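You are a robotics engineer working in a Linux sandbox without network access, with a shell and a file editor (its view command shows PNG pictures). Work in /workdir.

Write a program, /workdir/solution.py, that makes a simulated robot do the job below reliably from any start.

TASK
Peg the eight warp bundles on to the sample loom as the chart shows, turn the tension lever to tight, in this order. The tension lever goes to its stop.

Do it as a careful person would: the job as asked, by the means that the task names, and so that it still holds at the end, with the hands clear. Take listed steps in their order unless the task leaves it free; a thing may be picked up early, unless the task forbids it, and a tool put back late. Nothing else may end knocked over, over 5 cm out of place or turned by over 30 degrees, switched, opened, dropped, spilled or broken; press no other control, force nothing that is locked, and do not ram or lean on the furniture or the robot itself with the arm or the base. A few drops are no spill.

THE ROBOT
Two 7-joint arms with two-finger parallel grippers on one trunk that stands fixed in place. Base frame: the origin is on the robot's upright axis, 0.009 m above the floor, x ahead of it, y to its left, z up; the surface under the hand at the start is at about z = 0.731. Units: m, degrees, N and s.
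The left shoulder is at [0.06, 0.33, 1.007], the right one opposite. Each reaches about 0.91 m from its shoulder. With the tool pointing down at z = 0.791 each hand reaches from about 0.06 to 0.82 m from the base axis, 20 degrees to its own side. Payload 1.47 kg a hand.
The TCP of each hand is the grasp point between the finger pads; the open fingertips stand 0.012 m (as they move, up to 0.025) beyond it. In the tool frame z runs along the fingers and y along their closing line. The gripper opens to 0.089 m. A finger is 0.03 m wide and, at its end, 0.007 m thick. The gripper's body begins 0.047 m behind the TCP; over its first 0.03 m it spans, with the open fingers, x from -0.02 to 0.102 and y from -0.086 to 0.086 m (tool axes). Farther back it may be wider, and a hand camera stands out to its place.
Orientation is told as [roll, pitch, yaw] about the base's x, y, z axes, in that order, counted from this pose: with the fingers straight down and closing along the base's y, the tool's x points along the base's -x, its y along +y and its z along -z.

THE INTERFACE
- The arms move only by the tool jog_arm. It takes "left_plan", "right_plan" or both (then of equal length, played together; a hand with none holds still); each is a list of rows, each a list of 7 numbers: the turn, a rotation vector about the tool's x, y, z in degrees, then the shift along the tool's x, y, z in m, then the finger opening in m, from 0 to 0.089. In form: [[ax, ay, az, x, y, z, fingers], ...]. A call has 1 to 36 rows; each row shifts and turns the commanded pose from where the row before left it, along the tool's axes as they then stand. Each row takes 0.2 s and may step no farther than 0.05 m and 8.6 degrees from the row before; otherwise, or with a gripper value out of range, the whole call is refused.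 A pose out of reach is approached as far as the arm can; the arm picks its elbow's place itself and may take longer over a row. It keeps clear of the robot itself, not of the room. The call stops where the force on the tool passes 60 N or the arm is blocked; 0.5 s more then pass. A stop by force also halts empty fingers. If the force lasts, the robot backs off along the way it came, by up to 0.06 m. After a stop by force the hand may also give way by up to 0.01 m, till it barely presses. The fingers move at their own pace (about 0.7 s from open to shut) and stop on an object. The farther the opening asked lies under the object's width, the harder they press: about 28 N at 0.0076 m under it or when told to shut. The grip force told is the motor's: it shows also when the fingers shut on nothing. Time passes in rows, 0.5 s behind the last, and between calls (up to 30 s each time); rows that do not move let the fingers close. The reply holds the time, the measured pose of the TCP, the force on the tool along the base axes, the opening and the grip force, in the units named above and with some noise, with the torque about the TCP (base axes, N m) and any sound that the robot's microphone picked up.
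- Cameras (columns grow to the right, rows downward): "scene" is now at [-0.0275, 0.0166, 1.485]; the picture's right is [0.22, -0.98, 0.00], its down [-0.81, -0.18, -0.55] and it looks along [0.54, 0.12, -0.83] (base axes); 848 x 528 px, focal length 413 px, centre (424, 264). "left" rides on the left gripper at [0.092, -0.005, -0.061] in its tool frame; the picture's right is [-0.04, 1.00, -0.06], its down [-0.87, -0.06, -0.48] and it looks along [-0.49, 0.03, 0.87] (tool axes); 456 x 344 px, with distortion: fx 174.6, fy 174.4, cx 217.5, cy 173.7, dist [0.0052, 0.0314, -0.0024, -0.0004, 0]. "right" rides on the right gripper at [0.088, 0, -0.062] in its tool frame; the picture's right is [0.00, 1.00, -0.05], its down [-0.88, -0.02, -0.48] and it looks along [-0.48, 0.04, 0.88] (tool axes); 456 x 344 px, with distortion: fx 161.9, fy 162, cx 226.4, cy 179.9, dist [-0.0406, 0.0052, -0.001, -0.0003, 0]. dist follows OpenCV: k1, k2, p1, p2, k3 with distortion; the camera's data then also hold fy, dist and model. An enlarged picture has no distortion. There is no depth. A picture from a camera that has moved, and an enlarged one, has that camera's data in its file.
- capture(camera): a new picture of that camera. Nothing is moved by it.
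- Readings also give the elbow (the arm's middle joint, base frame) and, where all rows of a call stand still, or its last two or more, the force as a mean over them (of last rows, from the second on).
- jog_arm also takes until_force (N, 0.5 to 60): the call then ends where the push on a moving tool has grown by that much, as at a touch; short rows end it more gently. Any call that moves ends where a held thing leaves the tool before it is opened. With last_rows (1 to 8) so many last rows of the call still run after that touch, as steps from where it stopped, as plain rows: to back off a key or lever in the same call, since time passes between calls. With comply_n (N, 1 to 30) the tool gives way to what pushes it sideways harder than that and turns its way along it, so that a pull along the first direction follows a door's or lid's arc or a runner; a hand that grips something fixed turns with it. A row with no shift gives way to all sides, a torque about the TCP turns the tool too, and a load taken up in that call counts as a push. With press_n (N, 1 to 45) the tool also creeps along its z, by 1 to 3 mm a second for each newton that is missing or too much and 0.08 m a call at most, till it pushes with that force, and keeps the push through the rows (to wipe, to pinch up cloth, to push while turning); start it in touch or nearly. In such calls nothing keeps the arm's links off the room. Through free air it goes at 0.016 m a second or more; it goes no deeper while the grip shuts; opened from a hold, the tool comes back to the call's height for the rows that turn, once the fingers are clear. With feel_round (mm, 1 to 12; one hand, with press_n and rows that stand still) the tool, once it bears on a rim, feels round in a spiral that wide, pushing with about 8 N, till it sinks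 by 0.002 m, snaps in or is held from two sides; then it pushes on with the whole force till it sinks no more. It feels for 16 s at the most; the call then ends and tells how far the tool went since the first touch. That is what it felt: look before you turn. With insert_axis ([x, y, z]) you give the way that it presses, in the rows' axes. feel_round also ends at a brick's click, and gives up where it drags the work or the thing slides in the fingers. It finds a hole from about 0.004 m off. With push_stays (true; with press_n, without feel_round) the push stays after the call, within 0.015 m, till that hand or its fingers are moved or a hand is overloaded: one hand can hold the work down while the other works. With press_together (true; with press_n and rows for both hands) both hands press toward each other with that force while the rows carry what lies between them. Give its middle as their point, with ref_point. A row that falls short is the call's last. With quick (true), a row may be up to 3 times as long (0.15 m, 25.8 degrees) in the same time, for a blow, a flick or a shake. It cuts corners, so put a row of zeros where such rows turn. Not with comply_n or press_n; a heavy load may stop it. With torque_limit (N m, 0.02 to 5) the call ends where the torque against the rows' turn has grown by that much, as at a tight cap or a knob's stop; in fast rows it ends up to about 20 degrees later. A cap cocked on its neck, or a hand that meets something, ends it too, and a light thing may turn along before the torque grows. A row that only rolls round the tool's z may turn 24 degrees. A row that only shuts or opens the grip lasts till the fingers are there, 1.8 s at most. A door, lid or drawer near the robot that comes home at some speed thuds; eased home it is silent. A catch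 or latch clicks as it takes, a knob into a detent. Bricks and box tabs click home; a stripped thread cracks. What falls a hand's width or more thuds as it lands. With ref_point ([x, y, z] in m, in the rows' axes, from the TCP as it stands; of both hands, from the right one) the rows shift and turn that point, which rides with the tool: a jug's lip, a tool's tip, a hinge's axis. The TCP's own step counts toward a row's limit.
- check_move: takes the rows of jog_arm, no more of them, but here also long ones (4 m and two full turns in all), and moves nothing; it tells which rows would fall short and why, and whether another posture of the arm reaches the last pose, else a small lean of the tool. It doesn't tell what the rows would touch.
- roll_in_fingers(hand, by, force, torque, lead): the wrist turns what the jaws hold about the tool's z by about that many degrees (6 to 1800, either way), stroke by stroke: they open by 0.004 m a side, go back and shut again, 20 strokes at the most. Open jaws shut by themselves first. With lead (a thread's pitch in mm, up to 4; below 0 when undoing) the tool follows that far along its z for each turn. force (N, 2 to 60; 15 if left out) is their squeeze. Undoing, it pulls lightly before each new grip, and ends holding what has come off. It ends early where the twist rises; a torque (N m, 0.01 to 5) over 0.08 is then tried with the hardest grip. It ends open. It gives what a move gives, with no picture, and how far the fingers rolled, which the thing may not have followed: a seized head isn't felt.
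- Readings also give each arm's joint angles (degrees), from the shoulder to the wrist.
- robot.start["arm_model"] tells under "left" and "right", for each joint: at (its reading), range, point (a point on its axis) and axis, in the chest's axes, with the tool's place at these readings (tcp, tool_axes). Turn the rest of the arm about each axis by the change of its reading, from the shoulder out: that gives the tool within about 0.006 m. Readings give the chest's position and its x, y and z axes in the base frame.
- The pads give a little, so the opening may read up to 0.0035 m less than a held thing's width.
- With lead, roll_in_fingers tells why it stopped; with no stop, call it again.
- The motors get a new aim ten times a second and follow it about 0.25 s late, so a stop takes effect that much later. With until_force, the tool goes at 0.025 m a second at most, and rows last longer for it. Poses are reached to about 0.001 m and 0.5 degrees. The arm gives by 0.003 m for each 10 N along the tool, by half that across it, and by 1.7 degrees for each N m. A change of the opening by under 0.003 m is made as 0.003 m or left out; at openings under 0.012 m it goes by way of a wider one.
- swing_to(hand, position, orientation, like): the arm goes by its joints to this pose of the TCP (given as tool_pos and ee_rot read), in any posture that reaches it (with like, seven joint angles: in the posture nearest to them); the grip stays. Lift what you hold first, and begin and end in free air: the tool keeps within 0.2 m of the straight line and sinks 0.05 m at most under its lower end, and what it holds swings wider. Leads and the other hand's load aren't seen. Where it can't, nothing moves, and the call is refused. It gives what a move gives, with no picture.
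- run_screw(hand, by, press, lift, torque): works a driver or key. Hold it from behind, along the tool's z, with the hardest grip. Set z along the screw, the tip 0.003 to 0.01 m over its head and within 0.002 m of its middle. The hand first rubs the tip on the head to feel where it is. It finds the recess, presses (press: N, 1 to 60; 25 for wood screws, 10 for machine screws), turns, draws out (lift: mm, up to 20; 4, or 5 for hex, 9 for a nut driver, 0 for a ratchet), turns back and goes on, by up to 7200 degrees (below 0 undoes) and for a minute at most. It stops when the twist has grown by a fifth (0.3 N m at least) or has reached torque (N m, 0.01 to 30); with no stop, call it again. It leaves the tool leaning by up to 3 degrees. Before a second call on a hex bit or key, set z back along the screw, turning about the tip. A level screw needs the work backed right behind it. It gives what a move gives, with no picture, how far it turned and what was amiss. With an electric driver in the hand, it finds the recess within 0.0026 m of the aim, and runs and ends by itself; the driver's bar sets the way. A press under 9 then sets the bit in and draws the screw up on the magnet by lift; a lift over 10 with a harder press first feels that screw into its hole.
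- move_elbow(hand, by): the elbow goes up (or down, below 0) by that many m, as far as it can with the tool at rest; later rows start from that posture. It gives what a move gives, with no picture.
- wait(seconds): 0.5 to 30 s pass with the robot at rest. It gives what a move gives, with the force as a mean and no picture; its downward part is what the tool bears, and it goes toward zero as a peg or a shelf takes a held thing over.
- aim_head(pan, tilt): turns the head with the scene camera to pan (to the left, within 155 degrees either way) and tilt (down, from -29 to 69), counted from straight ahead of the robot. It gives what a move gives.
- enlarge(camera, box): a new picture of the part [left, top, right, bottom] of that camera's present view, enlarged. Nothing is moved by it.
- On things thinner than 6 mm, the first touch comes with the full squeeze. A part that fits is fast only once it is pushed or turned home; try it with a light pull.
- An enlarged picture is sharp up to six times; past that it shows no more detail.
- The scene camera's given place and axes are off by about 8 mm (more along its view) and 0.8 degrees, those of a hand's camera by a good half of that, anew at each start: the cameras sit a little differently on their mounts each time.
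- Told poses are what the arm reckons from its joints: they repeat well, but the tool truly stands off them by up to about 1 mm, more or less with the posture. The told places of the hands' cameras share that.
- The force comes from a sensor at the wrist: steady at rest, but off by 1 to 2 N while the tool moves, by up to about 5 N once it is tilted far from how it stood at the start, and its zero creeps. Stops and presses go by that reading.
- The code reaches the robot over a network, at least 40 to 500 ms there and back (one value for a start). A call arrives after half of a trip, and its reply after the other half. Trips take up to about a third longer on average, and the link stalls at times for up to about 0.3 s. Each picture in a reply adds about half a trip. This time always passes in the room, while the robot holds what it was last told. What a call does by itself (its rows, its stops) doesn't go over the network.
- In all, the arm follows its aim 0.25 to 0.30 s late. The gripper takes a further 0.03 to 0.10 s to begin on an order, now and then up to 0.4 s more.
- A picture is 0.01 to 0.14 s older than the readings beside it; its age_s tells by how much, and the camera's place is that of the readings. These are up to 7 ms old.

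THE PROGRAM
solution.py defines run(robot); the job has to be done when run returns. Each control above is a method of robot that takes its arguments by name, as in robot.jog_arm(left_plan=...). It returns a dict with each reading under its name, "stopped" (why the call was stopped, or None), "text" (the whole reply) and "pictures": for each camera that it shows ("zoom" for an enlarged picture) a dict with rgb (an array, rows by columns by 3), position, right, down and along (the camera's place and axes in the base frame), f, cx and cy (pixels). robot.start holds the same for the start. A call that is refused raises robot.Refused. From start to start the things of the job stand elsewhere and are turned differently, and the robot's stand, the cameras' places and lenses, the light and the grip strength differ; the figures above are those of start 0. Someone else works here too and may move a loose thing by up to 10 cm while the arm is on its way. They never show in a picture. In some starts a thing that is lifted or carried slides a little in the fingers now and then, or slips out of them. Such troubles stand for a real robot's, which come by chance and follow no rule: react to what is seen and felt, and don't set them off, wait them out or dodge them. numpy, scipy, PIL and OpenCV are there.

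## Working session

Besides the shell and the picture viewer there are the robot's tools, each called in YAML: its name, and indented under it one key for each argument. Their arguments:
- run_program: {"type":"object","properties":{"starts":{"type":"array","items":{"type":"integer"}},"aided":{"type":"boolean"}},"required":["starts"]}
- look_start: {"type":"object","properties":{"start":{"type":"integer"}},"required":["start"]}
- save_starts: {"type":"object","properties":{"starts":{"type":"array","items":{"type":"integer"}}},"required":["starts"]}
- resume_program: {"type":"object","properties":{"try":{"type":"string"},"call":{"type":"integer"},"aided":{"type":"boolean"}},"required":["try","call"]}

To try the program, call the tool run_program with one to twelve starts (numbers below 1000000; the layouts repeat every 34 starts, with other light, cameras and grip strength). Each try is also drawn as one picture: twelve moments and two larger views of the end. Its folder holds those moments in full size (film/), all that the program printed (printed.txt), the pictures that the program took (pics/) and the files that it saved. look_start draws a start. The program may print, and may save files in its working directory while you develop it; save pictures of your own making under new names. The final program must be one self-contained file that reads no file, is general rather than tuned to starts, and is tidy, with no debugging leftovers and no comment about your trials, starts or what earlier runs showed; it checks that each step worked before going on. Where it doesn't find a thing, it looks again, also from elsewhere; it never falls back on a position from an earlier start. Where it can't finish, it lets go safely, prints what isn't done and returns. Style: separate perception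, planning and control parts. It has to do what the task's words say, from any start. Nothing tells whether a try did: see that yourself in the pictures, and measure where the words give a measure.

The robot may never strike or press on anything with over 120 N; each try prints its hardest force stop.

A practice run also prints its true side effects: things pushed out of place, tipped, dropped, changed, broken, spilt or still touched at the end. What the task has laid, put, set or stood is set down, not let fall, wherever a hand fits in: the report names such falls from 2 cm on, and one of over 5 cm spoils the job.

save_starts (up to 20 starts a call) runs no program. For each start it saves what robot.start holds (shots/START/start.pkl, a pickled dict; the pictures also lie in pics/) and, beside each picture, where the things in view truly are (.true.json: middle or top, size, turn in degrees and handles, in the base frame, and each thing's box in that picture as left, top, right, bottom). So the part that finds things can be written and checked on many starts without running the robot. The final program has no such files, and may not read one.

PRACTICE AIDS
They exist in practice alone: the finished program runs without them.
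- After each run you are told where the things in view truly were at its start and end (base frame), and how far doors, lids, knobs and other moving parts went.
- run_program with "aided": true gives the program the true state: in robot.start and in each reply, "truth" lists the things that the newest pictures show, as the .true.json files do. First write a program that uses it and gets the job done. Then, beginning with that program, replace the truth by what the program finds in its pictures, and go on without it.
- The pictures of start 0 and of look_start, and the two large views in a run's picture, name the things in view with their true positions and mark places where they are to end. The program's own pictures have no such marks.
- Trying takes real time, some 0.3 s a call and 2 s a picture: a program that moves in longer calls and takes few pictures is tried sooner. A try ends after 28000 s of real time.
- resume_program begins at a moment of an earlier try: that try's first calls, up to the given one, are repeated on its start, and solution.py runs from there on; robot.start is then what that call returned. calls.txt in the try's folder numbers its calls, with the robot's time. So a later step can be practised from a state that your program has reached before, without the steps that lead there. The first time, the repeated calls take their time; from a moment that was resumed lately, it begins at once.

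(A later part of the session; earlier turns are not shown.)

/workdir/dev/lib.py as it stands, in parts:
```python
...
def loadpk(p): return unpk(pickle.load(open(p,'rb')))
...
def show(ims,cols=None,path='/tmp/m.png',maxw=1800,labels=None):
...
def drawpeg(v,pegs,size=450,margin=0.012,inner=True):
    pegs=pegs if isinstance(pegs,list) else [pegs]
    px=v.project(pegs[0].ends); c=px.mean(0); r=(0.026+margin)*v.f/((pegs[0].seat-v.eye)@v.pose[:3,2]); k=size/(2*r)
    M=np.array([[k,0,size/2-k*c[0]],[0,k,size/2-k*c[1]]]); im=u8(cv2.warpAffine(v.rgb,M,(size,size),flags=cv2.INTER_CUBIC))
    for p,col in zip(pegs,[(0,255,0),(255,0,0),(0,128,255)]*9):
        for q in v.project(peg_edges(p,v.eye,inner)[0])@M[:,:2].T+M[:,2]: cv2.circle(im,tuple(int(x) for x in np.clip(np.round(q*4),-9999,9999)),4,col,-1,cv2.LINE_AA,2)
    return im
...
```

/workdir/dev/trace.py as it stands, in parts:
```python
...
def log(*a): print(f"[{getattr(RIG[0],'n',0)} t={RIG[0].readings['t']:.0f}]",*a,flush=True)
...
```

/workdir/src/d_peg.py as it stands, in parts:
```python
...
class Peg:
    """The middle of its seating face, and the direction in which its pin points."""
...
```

run_program:
  starts: [0,2,3]

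```text
start 0: the program ran to its end; ended at 2143 s after 1216 calls; force stops 0; side effects: none; picture: runs/018_start0/film.png
truly, at the start (base frame, m): warp bundle middle [0.52, 0.491, 0.74]; warp peg middle [0.56, 0.601, 0.744], turned 131.0 degrees; warp peg middle [0.48, 0.381, 0.738], turned -49.0 degrees; warp bundle middle [0.532, -0.129, 0.74]; warp peg middle [0.502, -0.217, 0.744], turned 134.0 degrees; warp peg middle [0.532, -0.016, 0.738], turned 153.0 degrees; warp bundle middle [0.59, 0.553, 0.743]; warp peg middle [0.479, 0.535, 0.744], turned -97.0 degrees; warp peg middle [0.701, 0.548, 0.738], turned -150.0 degrees; warp bundle middle [0.602, -0.172, 0.744]; warp peg middle [0.496, -0.147, 0.744], turned 155.0 degrees; warp peg middle [0.709, -0.178, 0.738], turned 165.0 degrees; warp bundle middle [0.548, 0.341, 0.733]; warp peg middle [0.435, 0.363, 0.738], turned 107.0 degrees; warp peg middle [0.669, 0.334, 0.738], turned -89.0 degrees; warp bundle middle [0.314, -0.078, 0.707]
truly, at the end (base frame, m): warp bundle middle [0.537, 0.278, 0.801]; warp peg middle [0.423, 0.277, 0.816], turned -75.0 degrees; warp peg middle [0.652, 0.279, 0.815], turned -54.0 degrees; warp bundle middle [0.537, 0.248, 0.801]; warp peg middle [0.423, 0.248, 0.815], turned 0.0 degrees; warp peg middle [0.653, 0.248, 0.816], turned 135.0 degrees; warp bundle middle [0.537, 0.219, 0.801]; warp peg middle [0.653, 0.218, 0.815], turned -165.0 degrees; warp peg middle [0.423, 0.217, 0.816], turned 166.0 degrees; warp bundle middle [0.538, 0.189, 0.801]; warp peg middle [0.423, 0.187, 0.815], turned -15.0 degrees; warp peg middle [0.653, 0.189, 0.815], turned -130.0 degrees; warp bundle middle [0.549, 0.34, 0.733]; warp peg middle [0.436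, 0.361, 0.738], turned 116.0 degrees; warp peg middle [0.669, 0.334, 0.739], turned -89.0 degrees; warp bundle middle [0.537, 0.129, 0.801]
 [ 0.0093  0.1888 -0.049 ] [-0. -0. -1.]
[995 t=1840]   ! pinch jog_arm stopped in row 18 (left hand): the force on the tool changed by as much as was asked; the commanded pose now lies on the row's line, as far along as the tool got [] [(0.0255, array([-1.3,  0.3,  2.1])), (0.0889, array([ 1.4, -0.3, -0.5]))]
Trying again: the fingers did not get hold.
[1007 t=1850] survey {}
[1014 t=1861] survey {4: (2, '')}
[1020 t=1867] survey {4: (1, '')}
[1027 t=1880] survey {}
[1034 t=1893] survey {4: (1, '')}
[1041 t=1902] survey {}
[1048 t=1910] survey {4: (1, '')}
[1055 t=1917] survey {}
[1062 t=1924] survey {}
[1062 t=1924] CHOOSE left lane 4 peg 6.02 [ 0.0337  0.199  -0.049 ] [ 0.  0. -1.]
[1065 t=1935]   seek look_again 0.88 [ 0.0049  0.1861 -0.0663] [-0.9  -0.43  0.  ] gap 2.0
[1067 t=1942]   ! pinch jog_arm stopped in row 19 (left hand): the force on the tool changed by as much as was asked; the commanded pose now lies on the row's line, as far along as the tool got [] [(0.0255, array([-0.4,  0.9,  1.4])), (0.0889, array([ 1.6, -0.5,  0.5]))]
Trying again: the fingers did not get hold.
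[1079 t=1953] survey {}
[1086 t=1962] survey {4: (2, '')}
[1092 t=1968] survey {4: (1, '')}
[1099 t=1980] survey {}
[1106 t=1991] survey {4: (1, '')}
[1113 t=1999] survey {}
[1120 t=2006] survey {4: (1, '')}
[1127 t=2012] survey {}
[1134 t=2020] survey {}
[1134 t=2020] CHOOSE left lane 4 CORD 8.24 [ 0.0096  0.1885 -0.049 ] [-0. -0. -1.]
[1138 t=2037]   ! pinch jog_arm stopped in row 17 (left hand): the force on the tool changed by as much as was asked; the commanded pose now lies on the row's line, as far along as the tool got [] [(0.0255, array([-0.6, -0.1,  0. ])), (0.0889, array([ 2. , -0.3, -0.1]))]
Trying again: the fingers did not get hold.
[1150 t=2048] survey {}
[1157 t=2057] survey {4: (2, '')}
[1163 t=2063] survey {4: (1, '')}
[1170 t=2075] survey {}
[1177 t=2086] survey {4: (1, '')}
[1184 t=2094] survey {}
[1191 t=2102] survey {4: (1, '')}
[1198 t=2108] survey {}
[1205 t=2116] survey {}
[1205 t=2116] CHOOSE left lane 4 peg 8.5 [ 0.0333  0.1989 -0.049 ] [ 0.  0. -1.]
[1208 t=2127]   seek look_again 0.88 [ 0.0053  0.1861 -0.0665] [-0.9  -0.43  0.  ] gap 3.0
[1210 t=2133]   ! pinch jog_arm stopped in row 18 (left hand): the force on the tool changed by as much as was asked; the commanded pose now lies on the row's line, as far along as the tool got [] [(0.0255, array([-0.8,  0.6,  1.5])), (0.0889, array([ 1.7, -0.8,  0.2]))]
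Trying again: the fingers did not get hold.

start 2: the program ran to its end; ended at 1328 s after 718 calls; force stops 0; side effects: none; picture: runs/018_start2/film.png
truly, at the start (base frame, m): warp bundle middle [0.562, 0.382, 0.76]; warp peg middle [0.453, 0.383, 0.761], turned -80.0 degrees; warp peg middle [0.672, 0.379, 0.755], turned 98.0 degrees; warp bundle middle [0.612, -0.245, 0.76]; warp peg middle [0.506, -0.28, 0.761], turned -104.0 degrees; warp peg middle [0.719, -0.226, 0.755], turned 167.0 degrees; warp bundle middle [0.564, 0.533, 0.761]; warp peg middle [0.509, 0.485, 0.761], turned -98.0 degrees; warp peg middle [0.668, 0.546, 0.755], turned -79.0 degrees; warp bundle middle [0.605, -0.067, 0.75]; warp peg middle [0.497, -0.097, 0.755], turned -75.0 degrees; warp peg middle [0.719, -0.048, 0.755], turned 30.0 degrees; warp bundle middle [0.575, 0.627, 0.75]; warp peg middle [0.626, 0.647, 0.755], turned -52.0 degrees; warp peg middle [0.525, 0.577, 0.755], turned -165.0 degrees; warp bundle middle [0.552, -0.245, 0.758]
truly, at the end (base frame, m): warp bundle middle [0.517, 0.227, 0.824]; warp peg middle [0.636, 0.237, 0.832], turned 82.0 degrees; warp peg middle [0.398, 0.217, 0.831], turned -131.0 degrees; warp bundle middle [0.519, 0.197, 0.823]; warp peg middle [0.4, 0.187, 0.832], turned -156.0 degrees; warp peg middle [0.638, 0.206, 0.832], turned 141.0 degrees; warp bundle middle [0.522, 0.166, 0.824]; warp peg middle [0.641, 0.176, 0.832], turned 147.0 degrees; warp peg middle [0.403, 0.157, 0.832], turned -11.0 degrees; warp bundle middle [0.524, 0.137, 0.823]; warp peg middle [0.643, 0.147, 0.832], turned -129.0 degrees; warp peg middle [0.405, 0.127, 0.832], turned -134.0 degrees; warp bundle middle [0.527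, 0.107, 0.823]; warp peg middle [0.408, 0.097, 0.832], turned 109.0 degrees; warp peg middle [0.646, 0.117, 0.832], turned 108.0 degrees; warp bundle middle [0.529, 0.077, 0.823]
[-2, -3, 12], [-3, -3, 14], [-3, -2, 14], [-2, -2, 14]] 8
[612 t=1134] survey {0: (2, '')}
[612 t=1134] CHOOSE left lane 0 peg 0.24 [ 0.0715  0.2681 -0.043 ] [ 0.  0. -1.]
[615 t=1145]   seek look_again 0.91 [ 0.0507  0.2657 -0.0601] [-1.   -0.08  0.01] gap 2.6
[618 t=1152] pinched 0.0156 0.28 [-0.     -0.0002  0.0179] [-1.5  1.7  1.8]
[629 t=1190]   seek seek 0.77 [ 0.5094 -0.148   1.2844] [-0.24  0.07  0.97] gap 17.4
[630 t=1190]   seek seek 0.8 [ 0.5095 -0.1477  1.2846] [-0.24  0.07  0.97] gap 8.1
[631 t=1190]   seek seek 0.79 [ 0.5096 -0.1478  1.2844] [-0.24  0.07  0.97] gap 8.2
[636 t=1198] catch right 0.0156 length 0.235 [ -1.  17.   6. 128. 141. 135.  55.]
[640 t=1206] let_hang left 0.0601
[642 t=1208]   seek seek 0.88 [ 0.5216 -0.1406  1.2782] [-0.05 -0.23  0.97] gap 8.0
[643 t=1208]   seek seek 0.87 [ 0.5215 -0.1406  1.278 ] [-0.05 -0.23  0.97] gap 7.6
[644 t=1208]   seek seek 0.87 [ 0.5215 -0.1405  1.278 ] [-0.05 -0.23  0.97] gap 7.6
[649 t=1216] catch left 0.016 length 0.236 [ 25.  30.  10. 102. 147. 107.  38.]
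[651 t=1223]   seek inspect 0.78 [-0.0082  0.0023  0.0379] [-0.34  0.02  0.94] gap 3.6
[652 t=1223]   seek inspect 0.82 [-0.0123  0.0016  0.0425] [-0.33 -0.02  0.95] gap 4.6
[652 t=1223] inspect [114.1287  82.217  149.8945] [(1, array([ 2.4,  1.9, -1.1])), (1, array([-2.2,  2. ,  3.4]))]
[652 t=1223] LANE 0 [('left', np.float64(0.23), 0), ('right', np.float64(-0.0), 0)]
[661 t=1250]   ! enter jog_arm stopped in row 2 (left hand): it sank and bears again, or is held from two sides; the commanded pose is now the measured one [] [(0.0156, array([-1.4,  1.6,  1.3])), (0.0156, array([ 0.1, -0.1, -0.2]))]
[661 t=1250] enter left True 10.9 [-1.4  1.6  1.3]
[664 t=1258]   ! enter jog_arm stopped in row 2 (right hand): it sank and bears again, or is held from two sides; the commanded pose is now the measured one [] [(0.0156, array([-1.4,  1.3,  0.8])), (0.0156, array([0.7, 1. , 0.1]))]
[664 t=1258] enter right True 9.2 [0.7 1.  0.1]
[671 t=1264]   ! push_home jog_arm None ['heard: snap'] [(0.0156, array([-4.1,  0.5, 14.6])), (0.0156, array([ 0.8,  0.7, -1.4]))]
[672 t=1264] push left True [[-6, 2, 13], [-6, 2, 14], [-5, 1, 17], [-4, 0, 15]] 7
[682 t=1272]   ! push_home jog_arm None ['heard: snap'] [(0.0156, array([-0.2,  1.2,  0.5])), (0.0156, array([-2. , -2.7, 15.5]))]
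[683 t=1273] push right True [[-2, -4, 15], [-3, -4, 16], [-2, -3, 16], [-2, -3, 16]] 10
[689 t=1286] lever 35.0
[714 t=1319] stop at -24.183644631912095
[717 t=1326] lever -25.0

start 3: the program ran to its end; ended at 1804 s after 919 calls; force stops 0; side effects: none; picture: runs/018_start3/film.png
truly, at the start (base frame, m): warp bundle middle [0.582, 0.537, 0.753]; warp peg middle [0.622, 0.478, 0.758], turned -19.0 degrees; warp peg middle [0.587, 0.612, 0.752], turned -1.0 degrees; warp bundle middle [0.574, -0.279, 0.752]; warp peg middle [0.511, -0.353, 0.752], turned -91.0 degrees; warp peg middle [0.662, -0.291, 0.757], turned -43.0 degrees; warp bundle middle [0.598, 0.526, 0.758]; warp peg middle [0.491, 0.473, 0.758], turned 112.0 degrees; warp peg middle [0.697, 0.582, 0.752], turned -155.0 degrees; warp bundle middle [0.77, -0.003, 0.752]; warp peg middle [0.745, -0.01, 0.757], turned 31.0 degrees; warp peg middle [0.774, 0.053, 0.752], turned 170.0 degrees; warp bundle middle [0.397, 0.485, 0.759]; warp peg middle [0.368, 0.544, 0.752], turned 99.0 degrees; warp peg middle [0.364, 0.497, 0.752], turned 2.0 degrees; warp bundle middle [0.483, -0.281, 0.755]
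truly, at the end (base frame, m): warp bundle middle [0.474, 0.642, 0.749]; warp peg middle [0.519, 0.675, 0.768], turned -107.0 degrees; warp peg middle [0.406, 0.635, 0.753], turned -148.0 degrees; warp bundle middle [0.566, 0.217, 0.815]; warp peg middle [0.682, 0.224, 0.83], turned 170.0 degrees; warp peg middle [0.452, 0.207, 0.829], turned -130.0 degrees; warp bundle middle [0.485, 0.655, 0.754]; warp peg middle [0.438, 0.65, 0.755], turned 106.0 degrees; warp peg middle [0.572, 0.65, 0.753], turned 103.0 degrees; warp bundle middle [0.772, 0.005, 0.748]; warp peg middle [0.763, 0.008, 0.752], turned 75.0 degrees; warp peg middle [0.774, 0.053, 0.753], turned 170.0 degrees; warp bundle middle [0.49, 0.614, 0.751]; warp peg middle [0.553, 0.628, 0.768], turned -94.0 degrees; warp peg middle [0.427, 0.634, 0.756], turned -137.0 degrees; warp bundle middle [0.574, 0.096, 0.817]
ot get hold.
[821 t=1601] survey {3: (2, '')}
[828 t=1610] survey {4: (2, ''), 2: (1, {0, 4}), 0: (1, {2, 4})}
[828 t=1610] CHOOSE left lane 4 peg 7.74 [ 0.0255  0.4957 -0.0449] [-0.12 -0.21 -0.97]
[831 t=1624]   seek look_again 0.76 [-0.0027  0.5194 -0.0672] [-0.44  0.9  -0.01] gap 21.1
Trying again: the peg is no longer where it was seen.
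[843 t=1636] survey {3: (2, '')}
[850 t=1645] survey {4: (2, ''), 2: (1, {0, 4}), 0: (1, {2, 4})}
[850 t=1645] CHOOSE left lane 4 peg 10.63 [ 0.0233  0.4974 -0.0427] [ 0.02 -0.29 -0.96]
[853 t=1660]   seek look_again 0.67 [ 0.0133  0.5201 -0.0528] [-0.39  0.74  0.54] gap 4.4
[855 t=1667]   ! pinch jog_arm stopped in row 18 (left hand): the force on the tool changed by as much as was asked; the commanded pose now lies on the row's line, as far along as the tool got [] [(0.0256, array([ 0.2, -0.5,  0.2])), (0.089, array([-0.1, -1. ,  1.2]))]
Trying again: the fingers did not get hold.
[868 t=1680] survey {3: (2, '')}
[875 t=1691] survey {4: (2, ''), 2: (2, {4}), 0: (1, {2, 4})}
[875 t=1691] CHOOSE left lane 2 peg 3.14 [ 0.046   0.5151 -0.049 ] [ 0.  0. -1.]
[878 t=1706]   seek look_again 0.88 [ 0.0218  0.5359 -0.067 ] [-0.71  0.7  -0.01] gap 1.2
[880 t=1712]   ! pinch jog_arm stopped in row 18 (left hand): the force on the tool changed by as much as was asked; the commanded pose now lies on the row's line, as far along as the tool got [] [(0.0256, array([-0.3, -0.2,  2.1])), (0.089, array([-0.3, -0.7,  1.2]))]
[881 t=1718] pinched 0.0154 2.99 [ 0.0037 -0.0054  0.0232] [ 0.9 -0.2  2. ]
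Trying again: the left hand cannot reach [ 0.53 -0.12  1.53].
[888 t=1748]   ! lay_down jog_arm stopped in row 7 (left hand): the force on the tool changed by as much as was asked; the commanded pose now lies on the row's line, as far along as the tool got [] [(0.0154, array([ 0.5, -0.5,  0.4])), (0.089, array([-0.5, -0.4,  1.1]))]
[890 t=1752] laid down [0.127  0.5007 0.1447]
[901 t=1763] survey {3: (2, '')}
[908 t=1773] survey {2: (2, ''), 0: (1, ''), 4: (1, '')}
[908 t=1773] CHOOSE left lane 2 peg 0.43 [ 0.1354  0.5027 -0.049 ] [ 0.  0. -1.]
[911 t=1788]   seek look_again 0.88 [ 0.1629  0.5095 -0.0671] [ 0.99  0.16 -0.01] gap 2.6
[913 t=1794]   ! pinch jog_arm stopped in row 11 (left hand): the force on the tool changed by as much as was asked; the commanded pose now lies on the row's line, as far along as the tool got [] [(0.0259, array([ 0.2, -0.3, -0.7])), (0.089, array([-0.4, -0.7,  1.3]))]
Trying again: the fingers did not get hold.
```

View /workdir/runs/018_start2/film.png

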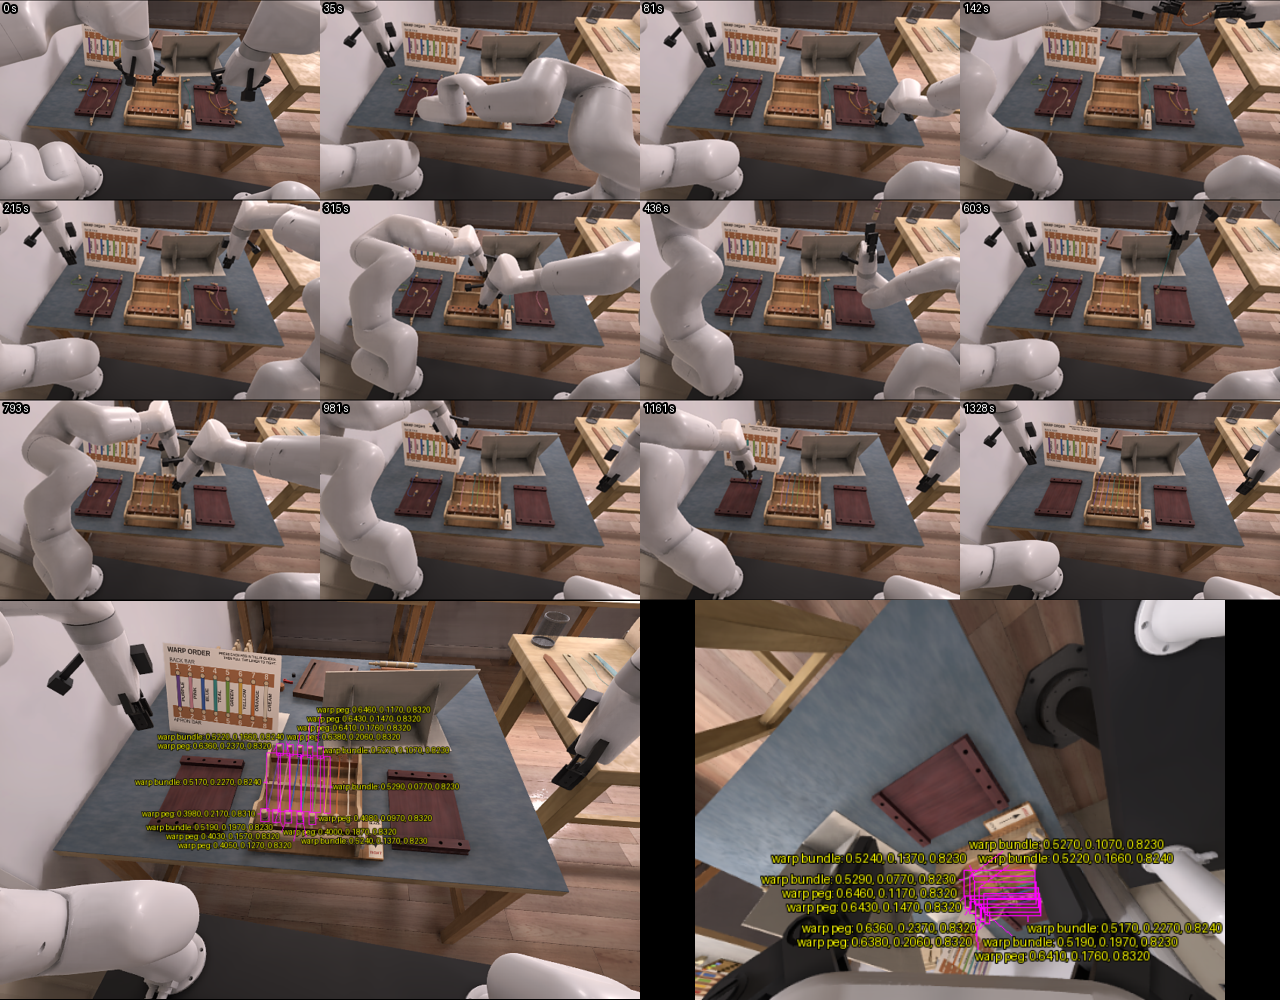

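```bash
cd /workdir; cat > dev/lg.sh <<'E'
#!/bin/bash
# compact log
f=$1/log.txt; [ -f $f ] || f=$1/printed.txt
sed -e 's/the force on the tool changed by as much as was asked; the commanded pose now lies on the row.s line, as far along as the tool got/FORCE/; s/; the commanded pose is now the measured one//; s/jog_arm //; s/array//g; s/np.float64//g; s/stopped in //; s/  */ /g' $f
E
chmod +x dev/lg.sh; dev/lg.sh runs/018_start3 | grep -v "seek seek\|survey\|let_hang\|seek inspect" | cut -c1-170 | head -90
```

```text
[24 t=43] loom [0.4576 0.1323 0.8205 0.0755 0.0299 0.2295]
[41 t=62] CHOOSE right lane 3 peg 3.13 [ 0.2889 -0.1782 -0.0449] [ 0.24 0.04 -0.97]
[45 t=85] seek look_again 0.83 [ 0.2692 -0.1551 -0.0616] [-0.65 0.73 0.22] gap 3.9
[47 t=91] ! pinch row 17 (right hand): FORCE [] [(0.089, ([-0.1, 0.2, 0.2])), (0.0259, ([-0.1, -0.3, 0.2]))]
Trying again: the fingers did not get hold.
[65 t=109] CHOOSE right lane 6 peg 0.07 [ 0.1336 -0.2794 -0.043 ] [ 0. 0. -1.]
[69 t=133] seek look_again 0.91 [ 0.1596 -0.2845 -0.0615] [ 0.98 -0.21 -0.01] gap 1.7
[72 t=140] pinched 0.0154 0.07 [ 0.005 -0.0002 0.0178] [-0.1 -0.4 0.5]
[77 t=165] ! astray hold_up right [ 0.1758 -0.0739 -0.2735] [-20.1559 70.2789 -65.079 ] [-2.6 39. 12.8 21.2 11.3 97.4 42.1] t: 165.0|left_tool_pos: [0.4196, 0.44, 1.0994]
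[78 t=166] ! astray hold_up right [ 0.1672 -0.0704 -0.263 ] [-17.8628 67.6361 -63.4036] [-5. 36.8 16.5 24.2 12.1 96.8 44.9] t: 166.4|left_tool_pos: [0.4196, 0.4401, 1.099
[79 t=168] ! astray hold_up right [ 0.1624 -0.069 -0.2583] [-16.7362 66.5029 -62.015 ] [-5.4 36.5 16.9 23.9 13. 97.6 46.9] t: 167.5|left_tool_pos: [0.4197, 0.4401, 1.0994
[80 t=170] ! astray hold_up right [ 0.1514 -0.0652 -0.2446] [-13.6895 62.532 -59.1336] [-8.9 36.7 25.7 23. 10.8 98.8 52.4] t: 169.6|left_tool_pos: [0.4197, 0.44, 1.0994]|
[81 t=171] ! astray hold_up right [ 0.148 -0.0637 -0.2408] [-13.1219 61.7866 -58.4286] [-10.2 35.2 27. 25.6 11.4 97.9 53.3] t: 170.9|left_tool_pos: [0.4197, 0.44, 1.0994]
[82 t=172] ! astray hold_up right [ 0.1457 -0.0625 -0.2395] [-12.5063 60.6536 -57.257 ] [-10.4 35.9 28. 24.3 11.4 98.8 54.9] t: 172.0|left_tool_pos: [0.4198, 0.44, 1.0994
[83 t=173] ! astray hold_up right [ 0.142 -0.061 -0.2357] [-12.0072 59.8881 -56.4357] [-11.1 35.1 28.5 25.4 12.3 98.7 55.9] t: 173.3|left_tool_pos: [0.4197, 0.44, 1.0994]
[84 t=174] ! astray hold_up right [ 0.139 -0.0589 -0.2335] [-11.5826 59.0754 -55.6698] [-11.2 35.1 28.8 25.1 12.9 99.2 57. ] t: 174.4|left_tool_pos: [0.4196, 0.4401, 1.09
[85 t=176] ! astray hold_up right [ 0.1322 -0.0571 -0.2251] [-10.242 56.8173 -53.9176] [-11.3 36.4 30.2 21.9 13.8 101.1 60. ] t: 175.8|left_tool_pos: [0.4197, 0.44, 1.099
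[86 t=177] ! astray hold_up right [ 0.1257 -0.0546 -0.2173] [ -9.0902 55.099 -52.1957] [-15.2 35.5 39.7 24.7 9.3 100.1 63.5] t: 177.1|left_tool_pos: [0.4196, 0.44, 1.0994
[87 t=179] ! astray hold_up right [ 0.1186 -0.0523 -0.2106] [ -8.2562 53.0643 -50.5324] [-18.2 34.4 43.8 27.3 9.5 99.4 65.9] t: 178.7|left_tool_pos: [0.4197, 0.44, 1.0994
[88 t=180] ! astray hold_up right [ 0.1167 -0.0508 -0.2088] [ -8.0381 52.3071 -49.7244] [-18.8 35.1 47. 26.8 7.6 99.8 67.5] t: 179.8|left_tool_pos: [0.4196, 0.4402, 1.099
[89 t=181] ! astray hold_up right [ 0.1144 -0.05 -0.2068] [ -8.056 51.9445 -49.3797] [-18.4 35.4 47. 25.8 7.7 100.5 68. ] t: 180.9|left_tool_pos: [0.4197, 0.4401, 1.0994]
[90 t=182] ! astray hold_up right [ 0.1128 -0.049 -0.2065] [ -7.8305 51.5125 -48.3734] [-15.8 37.4 46.7 21.2 6.5 102.8 69.8] t: 182.1|left_tool_pos: [0.4196, 0.4401, 1.09
[91 t=183] ! astray hold_up right [ 0.1109 -0.0484 -0.2055] [ -7.8642 50.8661 -47.5997] [-16.7 37. 47.2 22.3 7.3 102.6 70.4] t: 183.2|left_tool_pos: [0.4196, 0.4401, 1.09
[92 t=184] ! astray hold_up right [ 0.1084 -0.0472 -0.2049] [ -7.7999 50.3125 -47.164 ] [-14.1 39.5 49.8 16.9 3.5 105.2 72. ] t: 184.3|left_tool_pos: [0.4196, 0.4401, 1.0
Trying again: the pegs could not be taken the right way.
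[94 t=188] ! astray lay_down right [0.0043 0.1163 0.1091] [ 12.1677 -30.6569 -49.9734] [-19.2 34.3 46.2 27.5 0.4 106.1 81.5] t: 188.0|left_tool_pos: [0.4196, 0.4402, 1.09
[96 t=198] ! lay_down row 8 (right hand): FORCE [] [(0.089, ([-0.2, -0.3, 0. ])), (0.0157, ([ 0.3, -0.4, 0.3]))]
[98 t=203] laid down [ 0.1272 -0.5009 0.1435]
[115 t=220] CHOOSE right lane 1 peg 0.1 [ 0.168 -0.4549 -0.049 ] [ 0. 0. -1.]
[119 t=243] seek look_again 0.88 [ 0.1735 -0.4283 -0.0606] [0.23 0.95 0.22] gap 3.7
[122 t=251] pinched 0.0157 0.12 [-0.0058 0.0003 0.0178] [ 0. -0.4 0.3]
[136 t=289] catch left 0.0157 length 0.235 [ 17. 35. 22. 100. 144. 110. 34.]
[149 t=309] catch right 0.0157 length 0.236 [-10. 25. 24. 125. 144. 139. 49.]
[152 t=316] inspect [209.9102 149.8066 161.585 ] [(3, ([-0.4, -0. , 1. ])), (7, ([-1.2, 1. , -0.8]))]
[152 t=316] LANE 1 [('left', (0.23), 0), ('right', (0.0), 0)]
[159 t=332] enter left True 4.5 [-2.1 0.1 4.4]
[162 t=339] ! enter row 2 (right hand): it sank and bears again, or is held from two sides [] [(0.0157, ([ 0. , -0.3, 0.6])), (0.0157, ([ 0.2, -0.2, 1.2]))]
[162 t=339] enter right True 8.2 [ 0.2 -0.2 1.2]
[171 t=347] ! push_home None ['heard: snap'] [(0.0157, ([-2.4, -0.1, 11.7])), (0.0157, ([ 0.5, -0.5, -0.3]))]
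[172 t=348] push left True [[-4, 0, 10], [-5, 0, 12], [-4, 1, 12], [-2, 0, 12]] 9
[185 t=360] ! push_home None ['heard: snap'] [(0.0157, ([ 0.1, 0.5, -7. ])), (0.0157, ([-2.2, -2.4, 18.3]))]
[186 t=361] push right True [[-2, -3, 20], [-3, -3, 19], [-1, -2, 17], [-2, -2, 18]] 13
[197 t=379] CHOOSE right lane 3 peg 5.44 [ 0.2902 -0.1773 -0.0449] [ 0.24 0.04 -0.97]
[200 t=401] seek look_again 0.82 [ 0.2696 -0.1555 -0.0616] [-0.67 0.71 0.22] gap 4.9
[202 t=407] ! pinch row 17 (right hand): FORCE [] [(0.0304, ([-0.1, -0.3, -0.4])), (0.0256, ([-0.4, -0.3, 0.8]))]
Trying again: the fingers did not get hold.
[224 t=431] CHOOSE right lane 6 peg 0.9 [ 0.0362 -0.508 -0.049 ] [ 0. 0. -1.]
[228 t=450] seek look_again 0.82 [ 0.0246 -0.5308 -0.0683] [-0.41 -0.9 -0.14] gap 2.4
[231 t=458] pinched 0.016 1.07 [ 0.005 -0.0039 0.0196] [-0.3 -0.3 0.8]
[235 t=478] ! astray hold_up right [ 0.1034 -0.1968 -0.3206] [34.4554 77.491 36.7126] [ -7.5 37.4 3.1 21.6 6.1 120. 134.4] t: 477.6|left_tool_pos: [0.4199, 0.4399, 1.1002
[236 t=479] ! astray hold_up right [ 0.1006 -0.1926 -0.3154] [33.4313 76.2261 35.7881] [-10.9 33.3 11.3 28.6 2.7 116.9 135. ] t: 478.9|left_tool_pos: [0.42, 0.4398, 1.100
[237 t=480] ! astray hold_up right [ 0.0945 -0.1841 -0.3042] [31.2698 73.6422 34.5749] [-11. 36. 11.8 21.8 5.3 120.6 134.8] t: 480.2|left_tool_pos: [0.4199, 0.4399, 1.100
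[238 t=481] ! astray hold_up right [ 0.0924 -0.181 -0.3004] [30.6557 73.0645 33.7606] [-13.5 33.5 17.4 26.4 3. 118.5 135.1] t: 481.4|left_tool_pos: [0.4199, 0.4399, 1.100
[239 t=483] ! astray hold_up right [ 0.0894 -0.1776 -0.2949] [29.3197 71.5186 32.9705] [-14.5 33.6 18.9 25.6 4.1 119.1 134.7] t: 482.6|left_tool_pos: [0.4199, 0.4398, 1.1
[240 t=484] ! astray hold_up right [ 0.0878 -0.1739 -0.2916] [28.8062 71.2209 32.3072] [-15.7 33.2 22.6 26.1 2.4 118.9 135.1] t: 483.8|left_tool_pos: [0.4199, 0.44, 1.100
[241 t=485] ! astray hold_up right [ 0.0862 -0.1722 -0.2893] [27.7684 70.2842 31.7345] [-16.1 33.6 23.1 25.3 3.3 119.5 134.5] t: 485.2|left_tool_pos: [0.4199, 0.4399, 1.1
[242 t=486] ! astray hold_up right [ 0.0839 -0.1694 -0.2855] [27.4265 69.8442 31.1697] [-17.4 33. 26.5 26.2 2. 119.1 134.9] t: 486.4|left_tool_pos: [0.4199, 0.44, 1.1001]
[243 t=488] ! astray hold_up right [ 0.0827 -0.1671 -0.2828] [26.61 68.8808 30.9563] [-17.6 33.4 26.9 25.4 2.9 119.5 135. ] t: 487.5|left_tool_pos: [0.4199, 0.4399, 1.100
[244 t=489] ! astray hold_up right [ 0.078 -0.1598 -0.2727] [24.9294 67.007 28.9271] [-17.2 34.7 28.1 21.5 4. 121.3 134.4] t: 488.8|left_tool_pos: [0.4199, 0.4399, 1.1001
[245 t=490] ! astray hold_up right [ 0.0762 -0.1574 -0.2712] [24.1337 66.5092 28.4372] [-20.9 31.6 31.9 28.2 3.9 118.4 133.9] t: 490.0|left_tool_pos: [0.4199, 0.4399, 1.1
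[246 t=491] ! astray hold_up right [ 0.074 -0.1539 -0.2671] [23.3532 65.7769 27.9884] [-18.6 34.6 32.4 21.7 3. 121.5 134.6] t: 491.1|left_tool_pos: [0.4199, 0.4398, 1.100
[247 t=492] ! astray hold_up right [ 0.0692 -0.1476 -0.2577] [21.5899 63.678 26.2462] [-20. 34.2 34.7 21.9 4.6 121.4 134. ] t: 492.4|left_tool_pos: [0.42, 0.4399, 1.1001]
[248 t=494] ! astray hold_up right [ 0.0675 -0.145 -0.2565] [20.9408 63.2276 25.6741] [-24.3 31.3 39.2 28.6 4.4 118.3 133.6] t: 493.6|left_tool_pos: [0.4199, 0.44, 1.1002
[249 t=495] ! astray hold_up right [ 0.0653 -0.1422 -0.253 ] [20.5352 62.9489 25.2415] [-23.5 31.9 39.3 26.9 4.4 119.2 133.7] t: 494.9|left_tool_pos: [0.4199, 0.4399, 1.1
[250 t=496] ! astray hold_up right [ 0.0639 -0.1396 -0.2517] [19.5501 62.027 24.9976] [-25. 31.7 41.6 28.1 4.6 118.8 133.8] t: 496.0|left_tool_pos: [0.4199, 0.4398, 1.100
Trying again: the pegs could not be taken the right way.
[256 t=513] laid down [ 0.1267 -0.5006 0.1445]
[273 t=531] CHOOSE right lane 6 peg 0.81 [ 0.0241 -0.5002 -0.049 ] [ 0. 0. -1.]
[277 t=550] seek look_again 0.85 [ 0.0071 -0.5196 -0.062 ] [-0.63 -0.75 0.18] gap 1.6
[279 t=557] ! pinch row 19 (right hand): FORCE [] [(0.089, ([ 0.3, -0.5, -0.6])), (0.0256, ([-0.1, -0.6, 1.8]))]
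[280 t=558] pinched 0.0157 0.85 [0.0049 0.0006 0.0199] [-0.6 0.2 3.2]
[293 t=596] catch left 0.016 length 0.236 [ 18. 39. 24. 97. 144. 112. 31.]
[306 t=615] catch right 0.016 length 0.236 [-32. 17. 34. 126. 124. 123. 49.]
[309 t=621] inspect [194.7813 119.4595 72.1792] [(1, ([0.6, 0.4, 1.3])), (1, ([-0.8, 0.9, 0.7]))]
[309 t=621] LANE 6 [('left', (0.23), 0), ('right', (0.0), 0)]
[318 t=655] ! astray enter left [-0.0011 -0.0011 -0.0139] [ 0.3647 -0.2002 0.0932] [ 15.5 42.3 1.3 76.7 22.5 55.5 -81.3] t: 654.9|left_tool_pos: [0.6924, 0.077, 0.8631]|l
[318 t=655] enter left True 12.6 [6.1 2.3 6.3]
[319 t=657] enter right True 4.2 [-1.3 -1.3 5.8]
[326 t=663] ! push_home None ['heard: snap'] [(0.0157, ([ 1. , 2.2, 17.2])), (0.0157, ([-1.8, -1.9, 6.3]))]
[327 t=664] push left True [[0, 3, 16], [-1, 4, 18], [2, 3, 17], [1, 2, 17]] 7
[337 t=674] ! push_home None ['heard: snap'] [(0.0157, ([7.4, 2.5, 5.8])), (0.0157, ([-1.5, -0.2, 15. ]))]
[338 t=674] push right True [[-4, -2, 19], [-4, -2, 20], [-4, -1, 20], [-2, 0, 15]] 10
[340 t=678] ! astray peg_on left [-0.0048 -0.0041 -0.0075] [-1.2 -0.2 -0.0014] [ 15.1 39.8 1.9 73. 21.2 62.3 -78.9] t: 677.7|left_tool_pos: [0.6878, 0.0726, 0.9105]|left_
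[349 t=691] CHOOSE right lane 5 peg 0.94 [-0.0459 -0.4705 -0.049 ] [ 0. 0. -1.]
[352 t=711] seek look_again 0.87 [-0.0615 -0.4702 -0.0665] [-1. -0. 0.] gap 0.8
[355 t=719] pinched 0.016 0.92 [0.0044 0.0041 0.0168] [ 0. -0.6 1.1]
[376 t=770] catch left 0.0157 length 0.236 [ 18. 40. 24. 94. 146. 113. 32.]
[389 t=790] catch right 0.016 length 0.236 [ 4. 23. 10. 125. 153. 142. 54.]
[392 t=798] inspect [216.9329 179.4306 88.5633] [(1, ([ 0.4, -0.4, 0. ])), (4, ([-0. , 0.5, -0.3]))]
[392 t=798] LANE 5 [('left', (0.23), 0), ('right', (0.0), 0)]
```

```bash
cd /workdir && for s in 0 2 3; do echo == $s; dev/lg.sh runs/018_start$s | grep -E "CHOOSE|! pinch|pinched|Trying|! lift" | cut -c1-100 | sed 's/\[\] \[(.*//' | awk 'NR<=34'; done | paste - - | cut -c1-200; cat > dev/sh.py <<'E'
# usage: sh.py run_dir pattern [first last]  -> montage of saved peg fits
exec(open('/workdir/dev/lib.py').read())
if os.path.exists('/tmp/m.png'): os.remove('/tmp/m.png')
fs=sorted(glob.glob(f'{sys.argv[1]}/d_*{sys.argv[2]}*.pkl')); num=lambda f:int(os.path.basename(f)[2:6])
if len(sys.argv)>3: fs=[f for f in fs if any(int(r.split('-')[0])<=num(f)<=int(r.split('-')[-1]) for r in sys.argv[3:])]
ims=[];labs=[]; size=300 if len(fs)<=12 else 200
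for f in fs[:54]:
    o=loadpk(f)
    if '_peg_' in f: ims.append(drawpeg(o[0],Peg(o[1],o[2]),size,0.022,False)); labs.append(f'{num(f)} {o[3]:.2f}')
    else:
        v=o if isinstance(o,View) else o[0]; k=600/max(v.rgb.shape); ims.append(cv2.resize(v.rgb,None,fx=k,fy=k,interpolation=cv2.INTER_AREA)); labs.append(num(f))
show(ims,min(len(ims),1800//max(i.shape[1] for i in ims)),labels=labs)
E
python3 dev/sh.py runs/018_start0 look_again
```

```text
== 0	[41 t=61] CHOOSE right lane 5 peg 0.12 [-0.0627 -0.29 -0.049 ] [ 0. 0. -1.]
[48 t=91] pinched 0.0152 0.25 [-0.0043 0.0016 0.0172] [ 0.4 0.1 -0.2]	[123 t=216] CHOOSE left lane 7 peg 0.45 [ 0.1428 0.5004 -0.049 ] [ 0. 0. -1.]
[130 t=247] pinched 0.0156 0.62 [ 0.005 -0.0003 0.0176] [-0.2 0.2 0.1]	[202 t=370] CHOOSE left lane 0 peg 0.91 [ 0.1342 0.4242 -0.043 ] [ 0. 0. -1.]
Trying again: there is no room for the fingers.	[227 t=413] CHOOSE left lane 4 peg 1.73 [ 0.0206 0.1957 -0.0468] [-0.12 -0.13 -0.98]
[232 t=436] ! pinch row 19 (left hand): FORCE 	Trying again: the fingers did not get hold.
[251 t=457] CHOOSE right lane 3 peg 0.16 [ 0.0781 -0.3037 -0.043 ] [ 0. 0. -1.]	[258 t=483] pinched 0.0156 0.16 [ 0.0055 -0.001 0.0188] [-0.3 0. 0.5]
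Trying again: the pegs could not be taken the right way.	[301 t=561] CHOOSE right lane 3 peg 0.12 [ 0.027 -0.5002 -0.049 ] [ 0. 0. -1.]
[308 t=586] pinched 0.0152 0.12 [ 0.005 -0.0001 0.0189] [-0.2 0.2 0.4]	[379 t=709] CHOOSE right lane 6 CORD 3.6 [ 0.1295 -0.2235 -0.033 ] [-0. -0. -1.]
Trying again: the fingers did not get hold.	[406 t=756] CHOOSE right lane 6 peg 1.19 [ 0.0904 -0.194 -0.049 ] [ 0. 0. -1.]
[412 t=782] ! pinch row 18 (right hand): FORCE 	Trying again: the fingers did not get hold.
[430 t=800] CHOOSE right lane 6 peg 3.69 [ 0.0911 -0.1939 -0.049 ] [ 0. 0. -1.]	[436 t=826] ! pinch row 19 (right hand): FORCE 
Trying again: the fingers did not get hold.	[454 t=844] CHOOSE left lane 0 peg 2.76 [ 0.073 0.214 -0.0453] [ 0.13 0.32 -0.94]
[459 t=866] ! pinch row 18 (left hand): FORCE 	Trying again: the fingers did not get hold.
[478 t=886] CHOOSE left lane 0 CORD 2.97 [ 0.0949 0.3018 -0.043 ] [-0. -0. -1.]	[483 t=908] pinched 0.0029 2.97 None [0. 0. 0.8]
[498 t=946] CHOOSE left lane 0 peg 0.36 [ 0.104 0.4855 -0.049 ] [ 0. 0. -1.]	[504 t=969] pinched 0.0156 0.5 [ 0.0088 -0.0016 0.0189] [ 0. -0.1 0.3]
[574 t=1106] CHOOSE left lane 2 peg 0.53 [ 0.0646 0.3626 -0.043 ] [ 0. 0. -1.]	[580 t=1129] pinched 0.0156 0.47 [-0.0058 -0.0002 0.0192] [-0.3 -0.1 1.4]
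[661 t=1287] CHOOSE right lane 1 peg 1.0 [ 0.2781 -0.3264 -0.048 ] [ 0. 0. -1.]	[668 t=1310] pinched 0.0156 0.68 [-0.0033 0.0038 0.0197] [ 0. 0.3 -0.5]
Trying again: the pegs could not be taken the right way.	== 2
[41 t=55] CHOOSE right lane 6 peg 0.07 [-0.0004 -0.4657 -0.049 ] [ 0. 0. -1.]	[48 t=81] pinched 0.016 0.08 [-0.0053 0.0001 0.0183] [ 0.1 -0.4 0. ]
[118 t=198] CHOOSE right lane 5 peg 0.52 [ 0.1861 -0.3464 -0.043 ] [ 0. 0. -1.]	[124 t=224] pinched 0.0156 0.52 [-0.01 -0.0026 0.018 ] [0.3 0.2 0.6]
[199 t=351] CHOOSE right lane 1 peg 1.09 [ 0.0772 -0.4086 -0.043 ] [ 0. 0. -1.]	[204 t=375] ! pinch row 18 (right hand): FORCE 
[205 t=376] pinched 0.016 0.87 [-0.0085 -0.0019 0.0206] [0.4 1.2 3.1]	[275 t=500] CHOOSE right lane 3 peg 0.57 [ 0.0714 -0.2191 -0.0407] [-0.02 0.12 -0.99]
[281 t=525] pinched 0.016 1.36 [-0.0095 -0.0005 0.0177] [ 0.1 -7.4 2.2]	[282 t=526] ! lift row 3 (right hand): FORCE 
[284 t=532] ! lift row 18 (right hand): FORCE 	Trying again: the bundle is caught on something.
[307 t=555] CHOOSE right lane 3 peg 0.71 [ 0.2683 -0.2097 -0.048 ] [ 0. 0. -1.]	[314 t=581] pinched 0.0156 0.78 [ 0.0056 -0.0013 0.0208] [-0.7 -0.2 3.5]
[373 t=695] CHOOSE left lane 7 peg 0.03 [ 0.1671 0.327 -0.043 ] [ 0. 0. -1.]	[380 t=718] pinched 0.0156 0.03 [-0.0044 -0.0006 0.0171] [-1.3 0.6 0.5]
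[459 t=850] CHOOSE left lane 4 peg 0.04 [ 0.1442 0.472 -0.049 ] [ 0. 0. -1.]	[465 t=869] pinched 0.0156 0.03 [-0.0048 0.0004 0.0179] [-1.3 0.8 0.7]
[533 t=987] CHOOSE left lane 2 peg 0.17 [ 0.1401 0.3599 -0.043 ] [ 0. 0. -1.]	[539 t=1006] pinched 0.0156 0.17 [-0.0053 0.0008 0.0168] [-1.1 1.5 0.4]
[612 t=1134] CHOOSE left lane 0 peg 0.24 [ 0.0715 0.2681 -0.043 ] [ 0. 0. -1.]	[618 t=1152] pinched 0.0156 0.28 [-0. -0.0002 0.0179] [-1.5 1.7 1.8]
== 3	[41 t=62] CHOOSE right lane 3 peg 3.13 [ 0.2889 -0.1782 -0.0449] [ 0.24 0.04 -0.97]
[47 t=91] ! pinch row 17 (right hand): FORCE 	Trying again: the fingers did not get hold.
[65 t=109] CHOOSE right lane 6 peg 0.07 [ 0.1336 -0.2794 -0.043 ] [ 0. 0. -1.]	[72 t=140] pinched 0.0154 0.07 [ 0.005 -0.0002 0.0178] [-0.1 -0.4 0.5]
Trying again: the pegs could not be taken the right way.	[115 t=220] CHOOSE right lane 1 peg 0.1 [ 0.168 -0.4549 -0.049 ] [ 0. 0. -1.]
[122 t=251] pinched 0.0157 0.12 [-0.0058 0.0003 0.0178] [ 0. -0.4 0.3]	[197 t=379] CHOOSE right lane 3 peg 5.44 [ 0.2902 -0.1773 -0.0449] [ 0.24 0.04 -0.97]
[202 t=407] ! pinch row 17 (right hand): FORCE 	Trying again: the fingers did not get hold.
[224 t=431] CHOOSE right lane 6 peg 0.9 [ 0.0362 -0.508 -0.049 ] [ 0. 0. -1.]	[231 t=458] pinched 0.016 1.07 [ 0.005 -0.0039 0.0196] [-0.3 -0.3 0.8]
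Trying again: the pegs could not be taken the right way.	[273 t=531] CHOOSE right lane 6 peg 0.81 [ 0.0241 -0.5002 -0.049 ] [ 0. 0. -1.]
[279 t=557] ! pinch row 19 (right hand): FORCE 	[280 t=558] pinched 0.0157 0.85 [0.0049 0.0006 0.0199] [-0.6 0.2 3.2]
[349 t=691] CHOOSE right lane 5 peg 0.94 [-0.0459 -0.4705 -0.049 ] [ 0. 0. -1.]	[355 t=719] pinched 0.016 0.92 [0.0044 0.0041 0.0168] [ 0. -0.6 1.1]
[437 t=854] CHOOSE left lane 0 peg 0.01 [ 0.1624 0.4503 -0.049 ] [ 0. 0. -1.]	[444 t=880] pinched 0.0154 0.01 [ 0.0048 -0.0003 0.0173] [ 0.2 -0.5 -0.7]
Trying again: the left hand cannot reach [ 0.52 -0.12 1.53].	[472 t=936] CHOOSE left lane 2 peg 0.12 [ 0.042 0.3309 -0.043 ] [ 0. 0. -1.]
[478 t=961] pinched 0.0154 0.11 [0.0047 0.0007 0.0181] [ 0.1 -0.6 -0.4]	Trying again: the left hand cannot reach [ 0.52 -0.12 1.53].
[506 t=1022] CHOOSE left lane 4 peg 0.25 [-0.0666 0.3481 -0.049 ] [ 0. 0. -1.]	[511 t=1046] ! pinch row 19 (left hand): FORCE 
[512 t=1047] pinched 0.0157 0.29 [0.0087 0.0002 0.0195] [ 0.7 -0.4 1.9]	Trying again: the left hand cannot reach [ 0.52 -0.12 1.53].
[539 t=1101] CHOOSE left lane 7 peg 0.39 [-0.0814 0.2683 -0.049 ] [ 0. 0. -1.]	[545 t=1124] pinched 0.0157 0.39 [-0.0056 -0.0001 0.017 ] [-0.3 -0.7 -0.7]
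[659 t=1324] CHOOSE right lane 3 peg 7.83 [ 0.288 -0.1734 -0.0449] [ 0.24 0.05 -0.97]	Trying again: the fingers did not get hold.
[684 t=1371] CHOOSE left lane 4 peg 5.58 [ 0.1119 0.5167 -0.0445] [-0.17 0.12 -0.98]	
```

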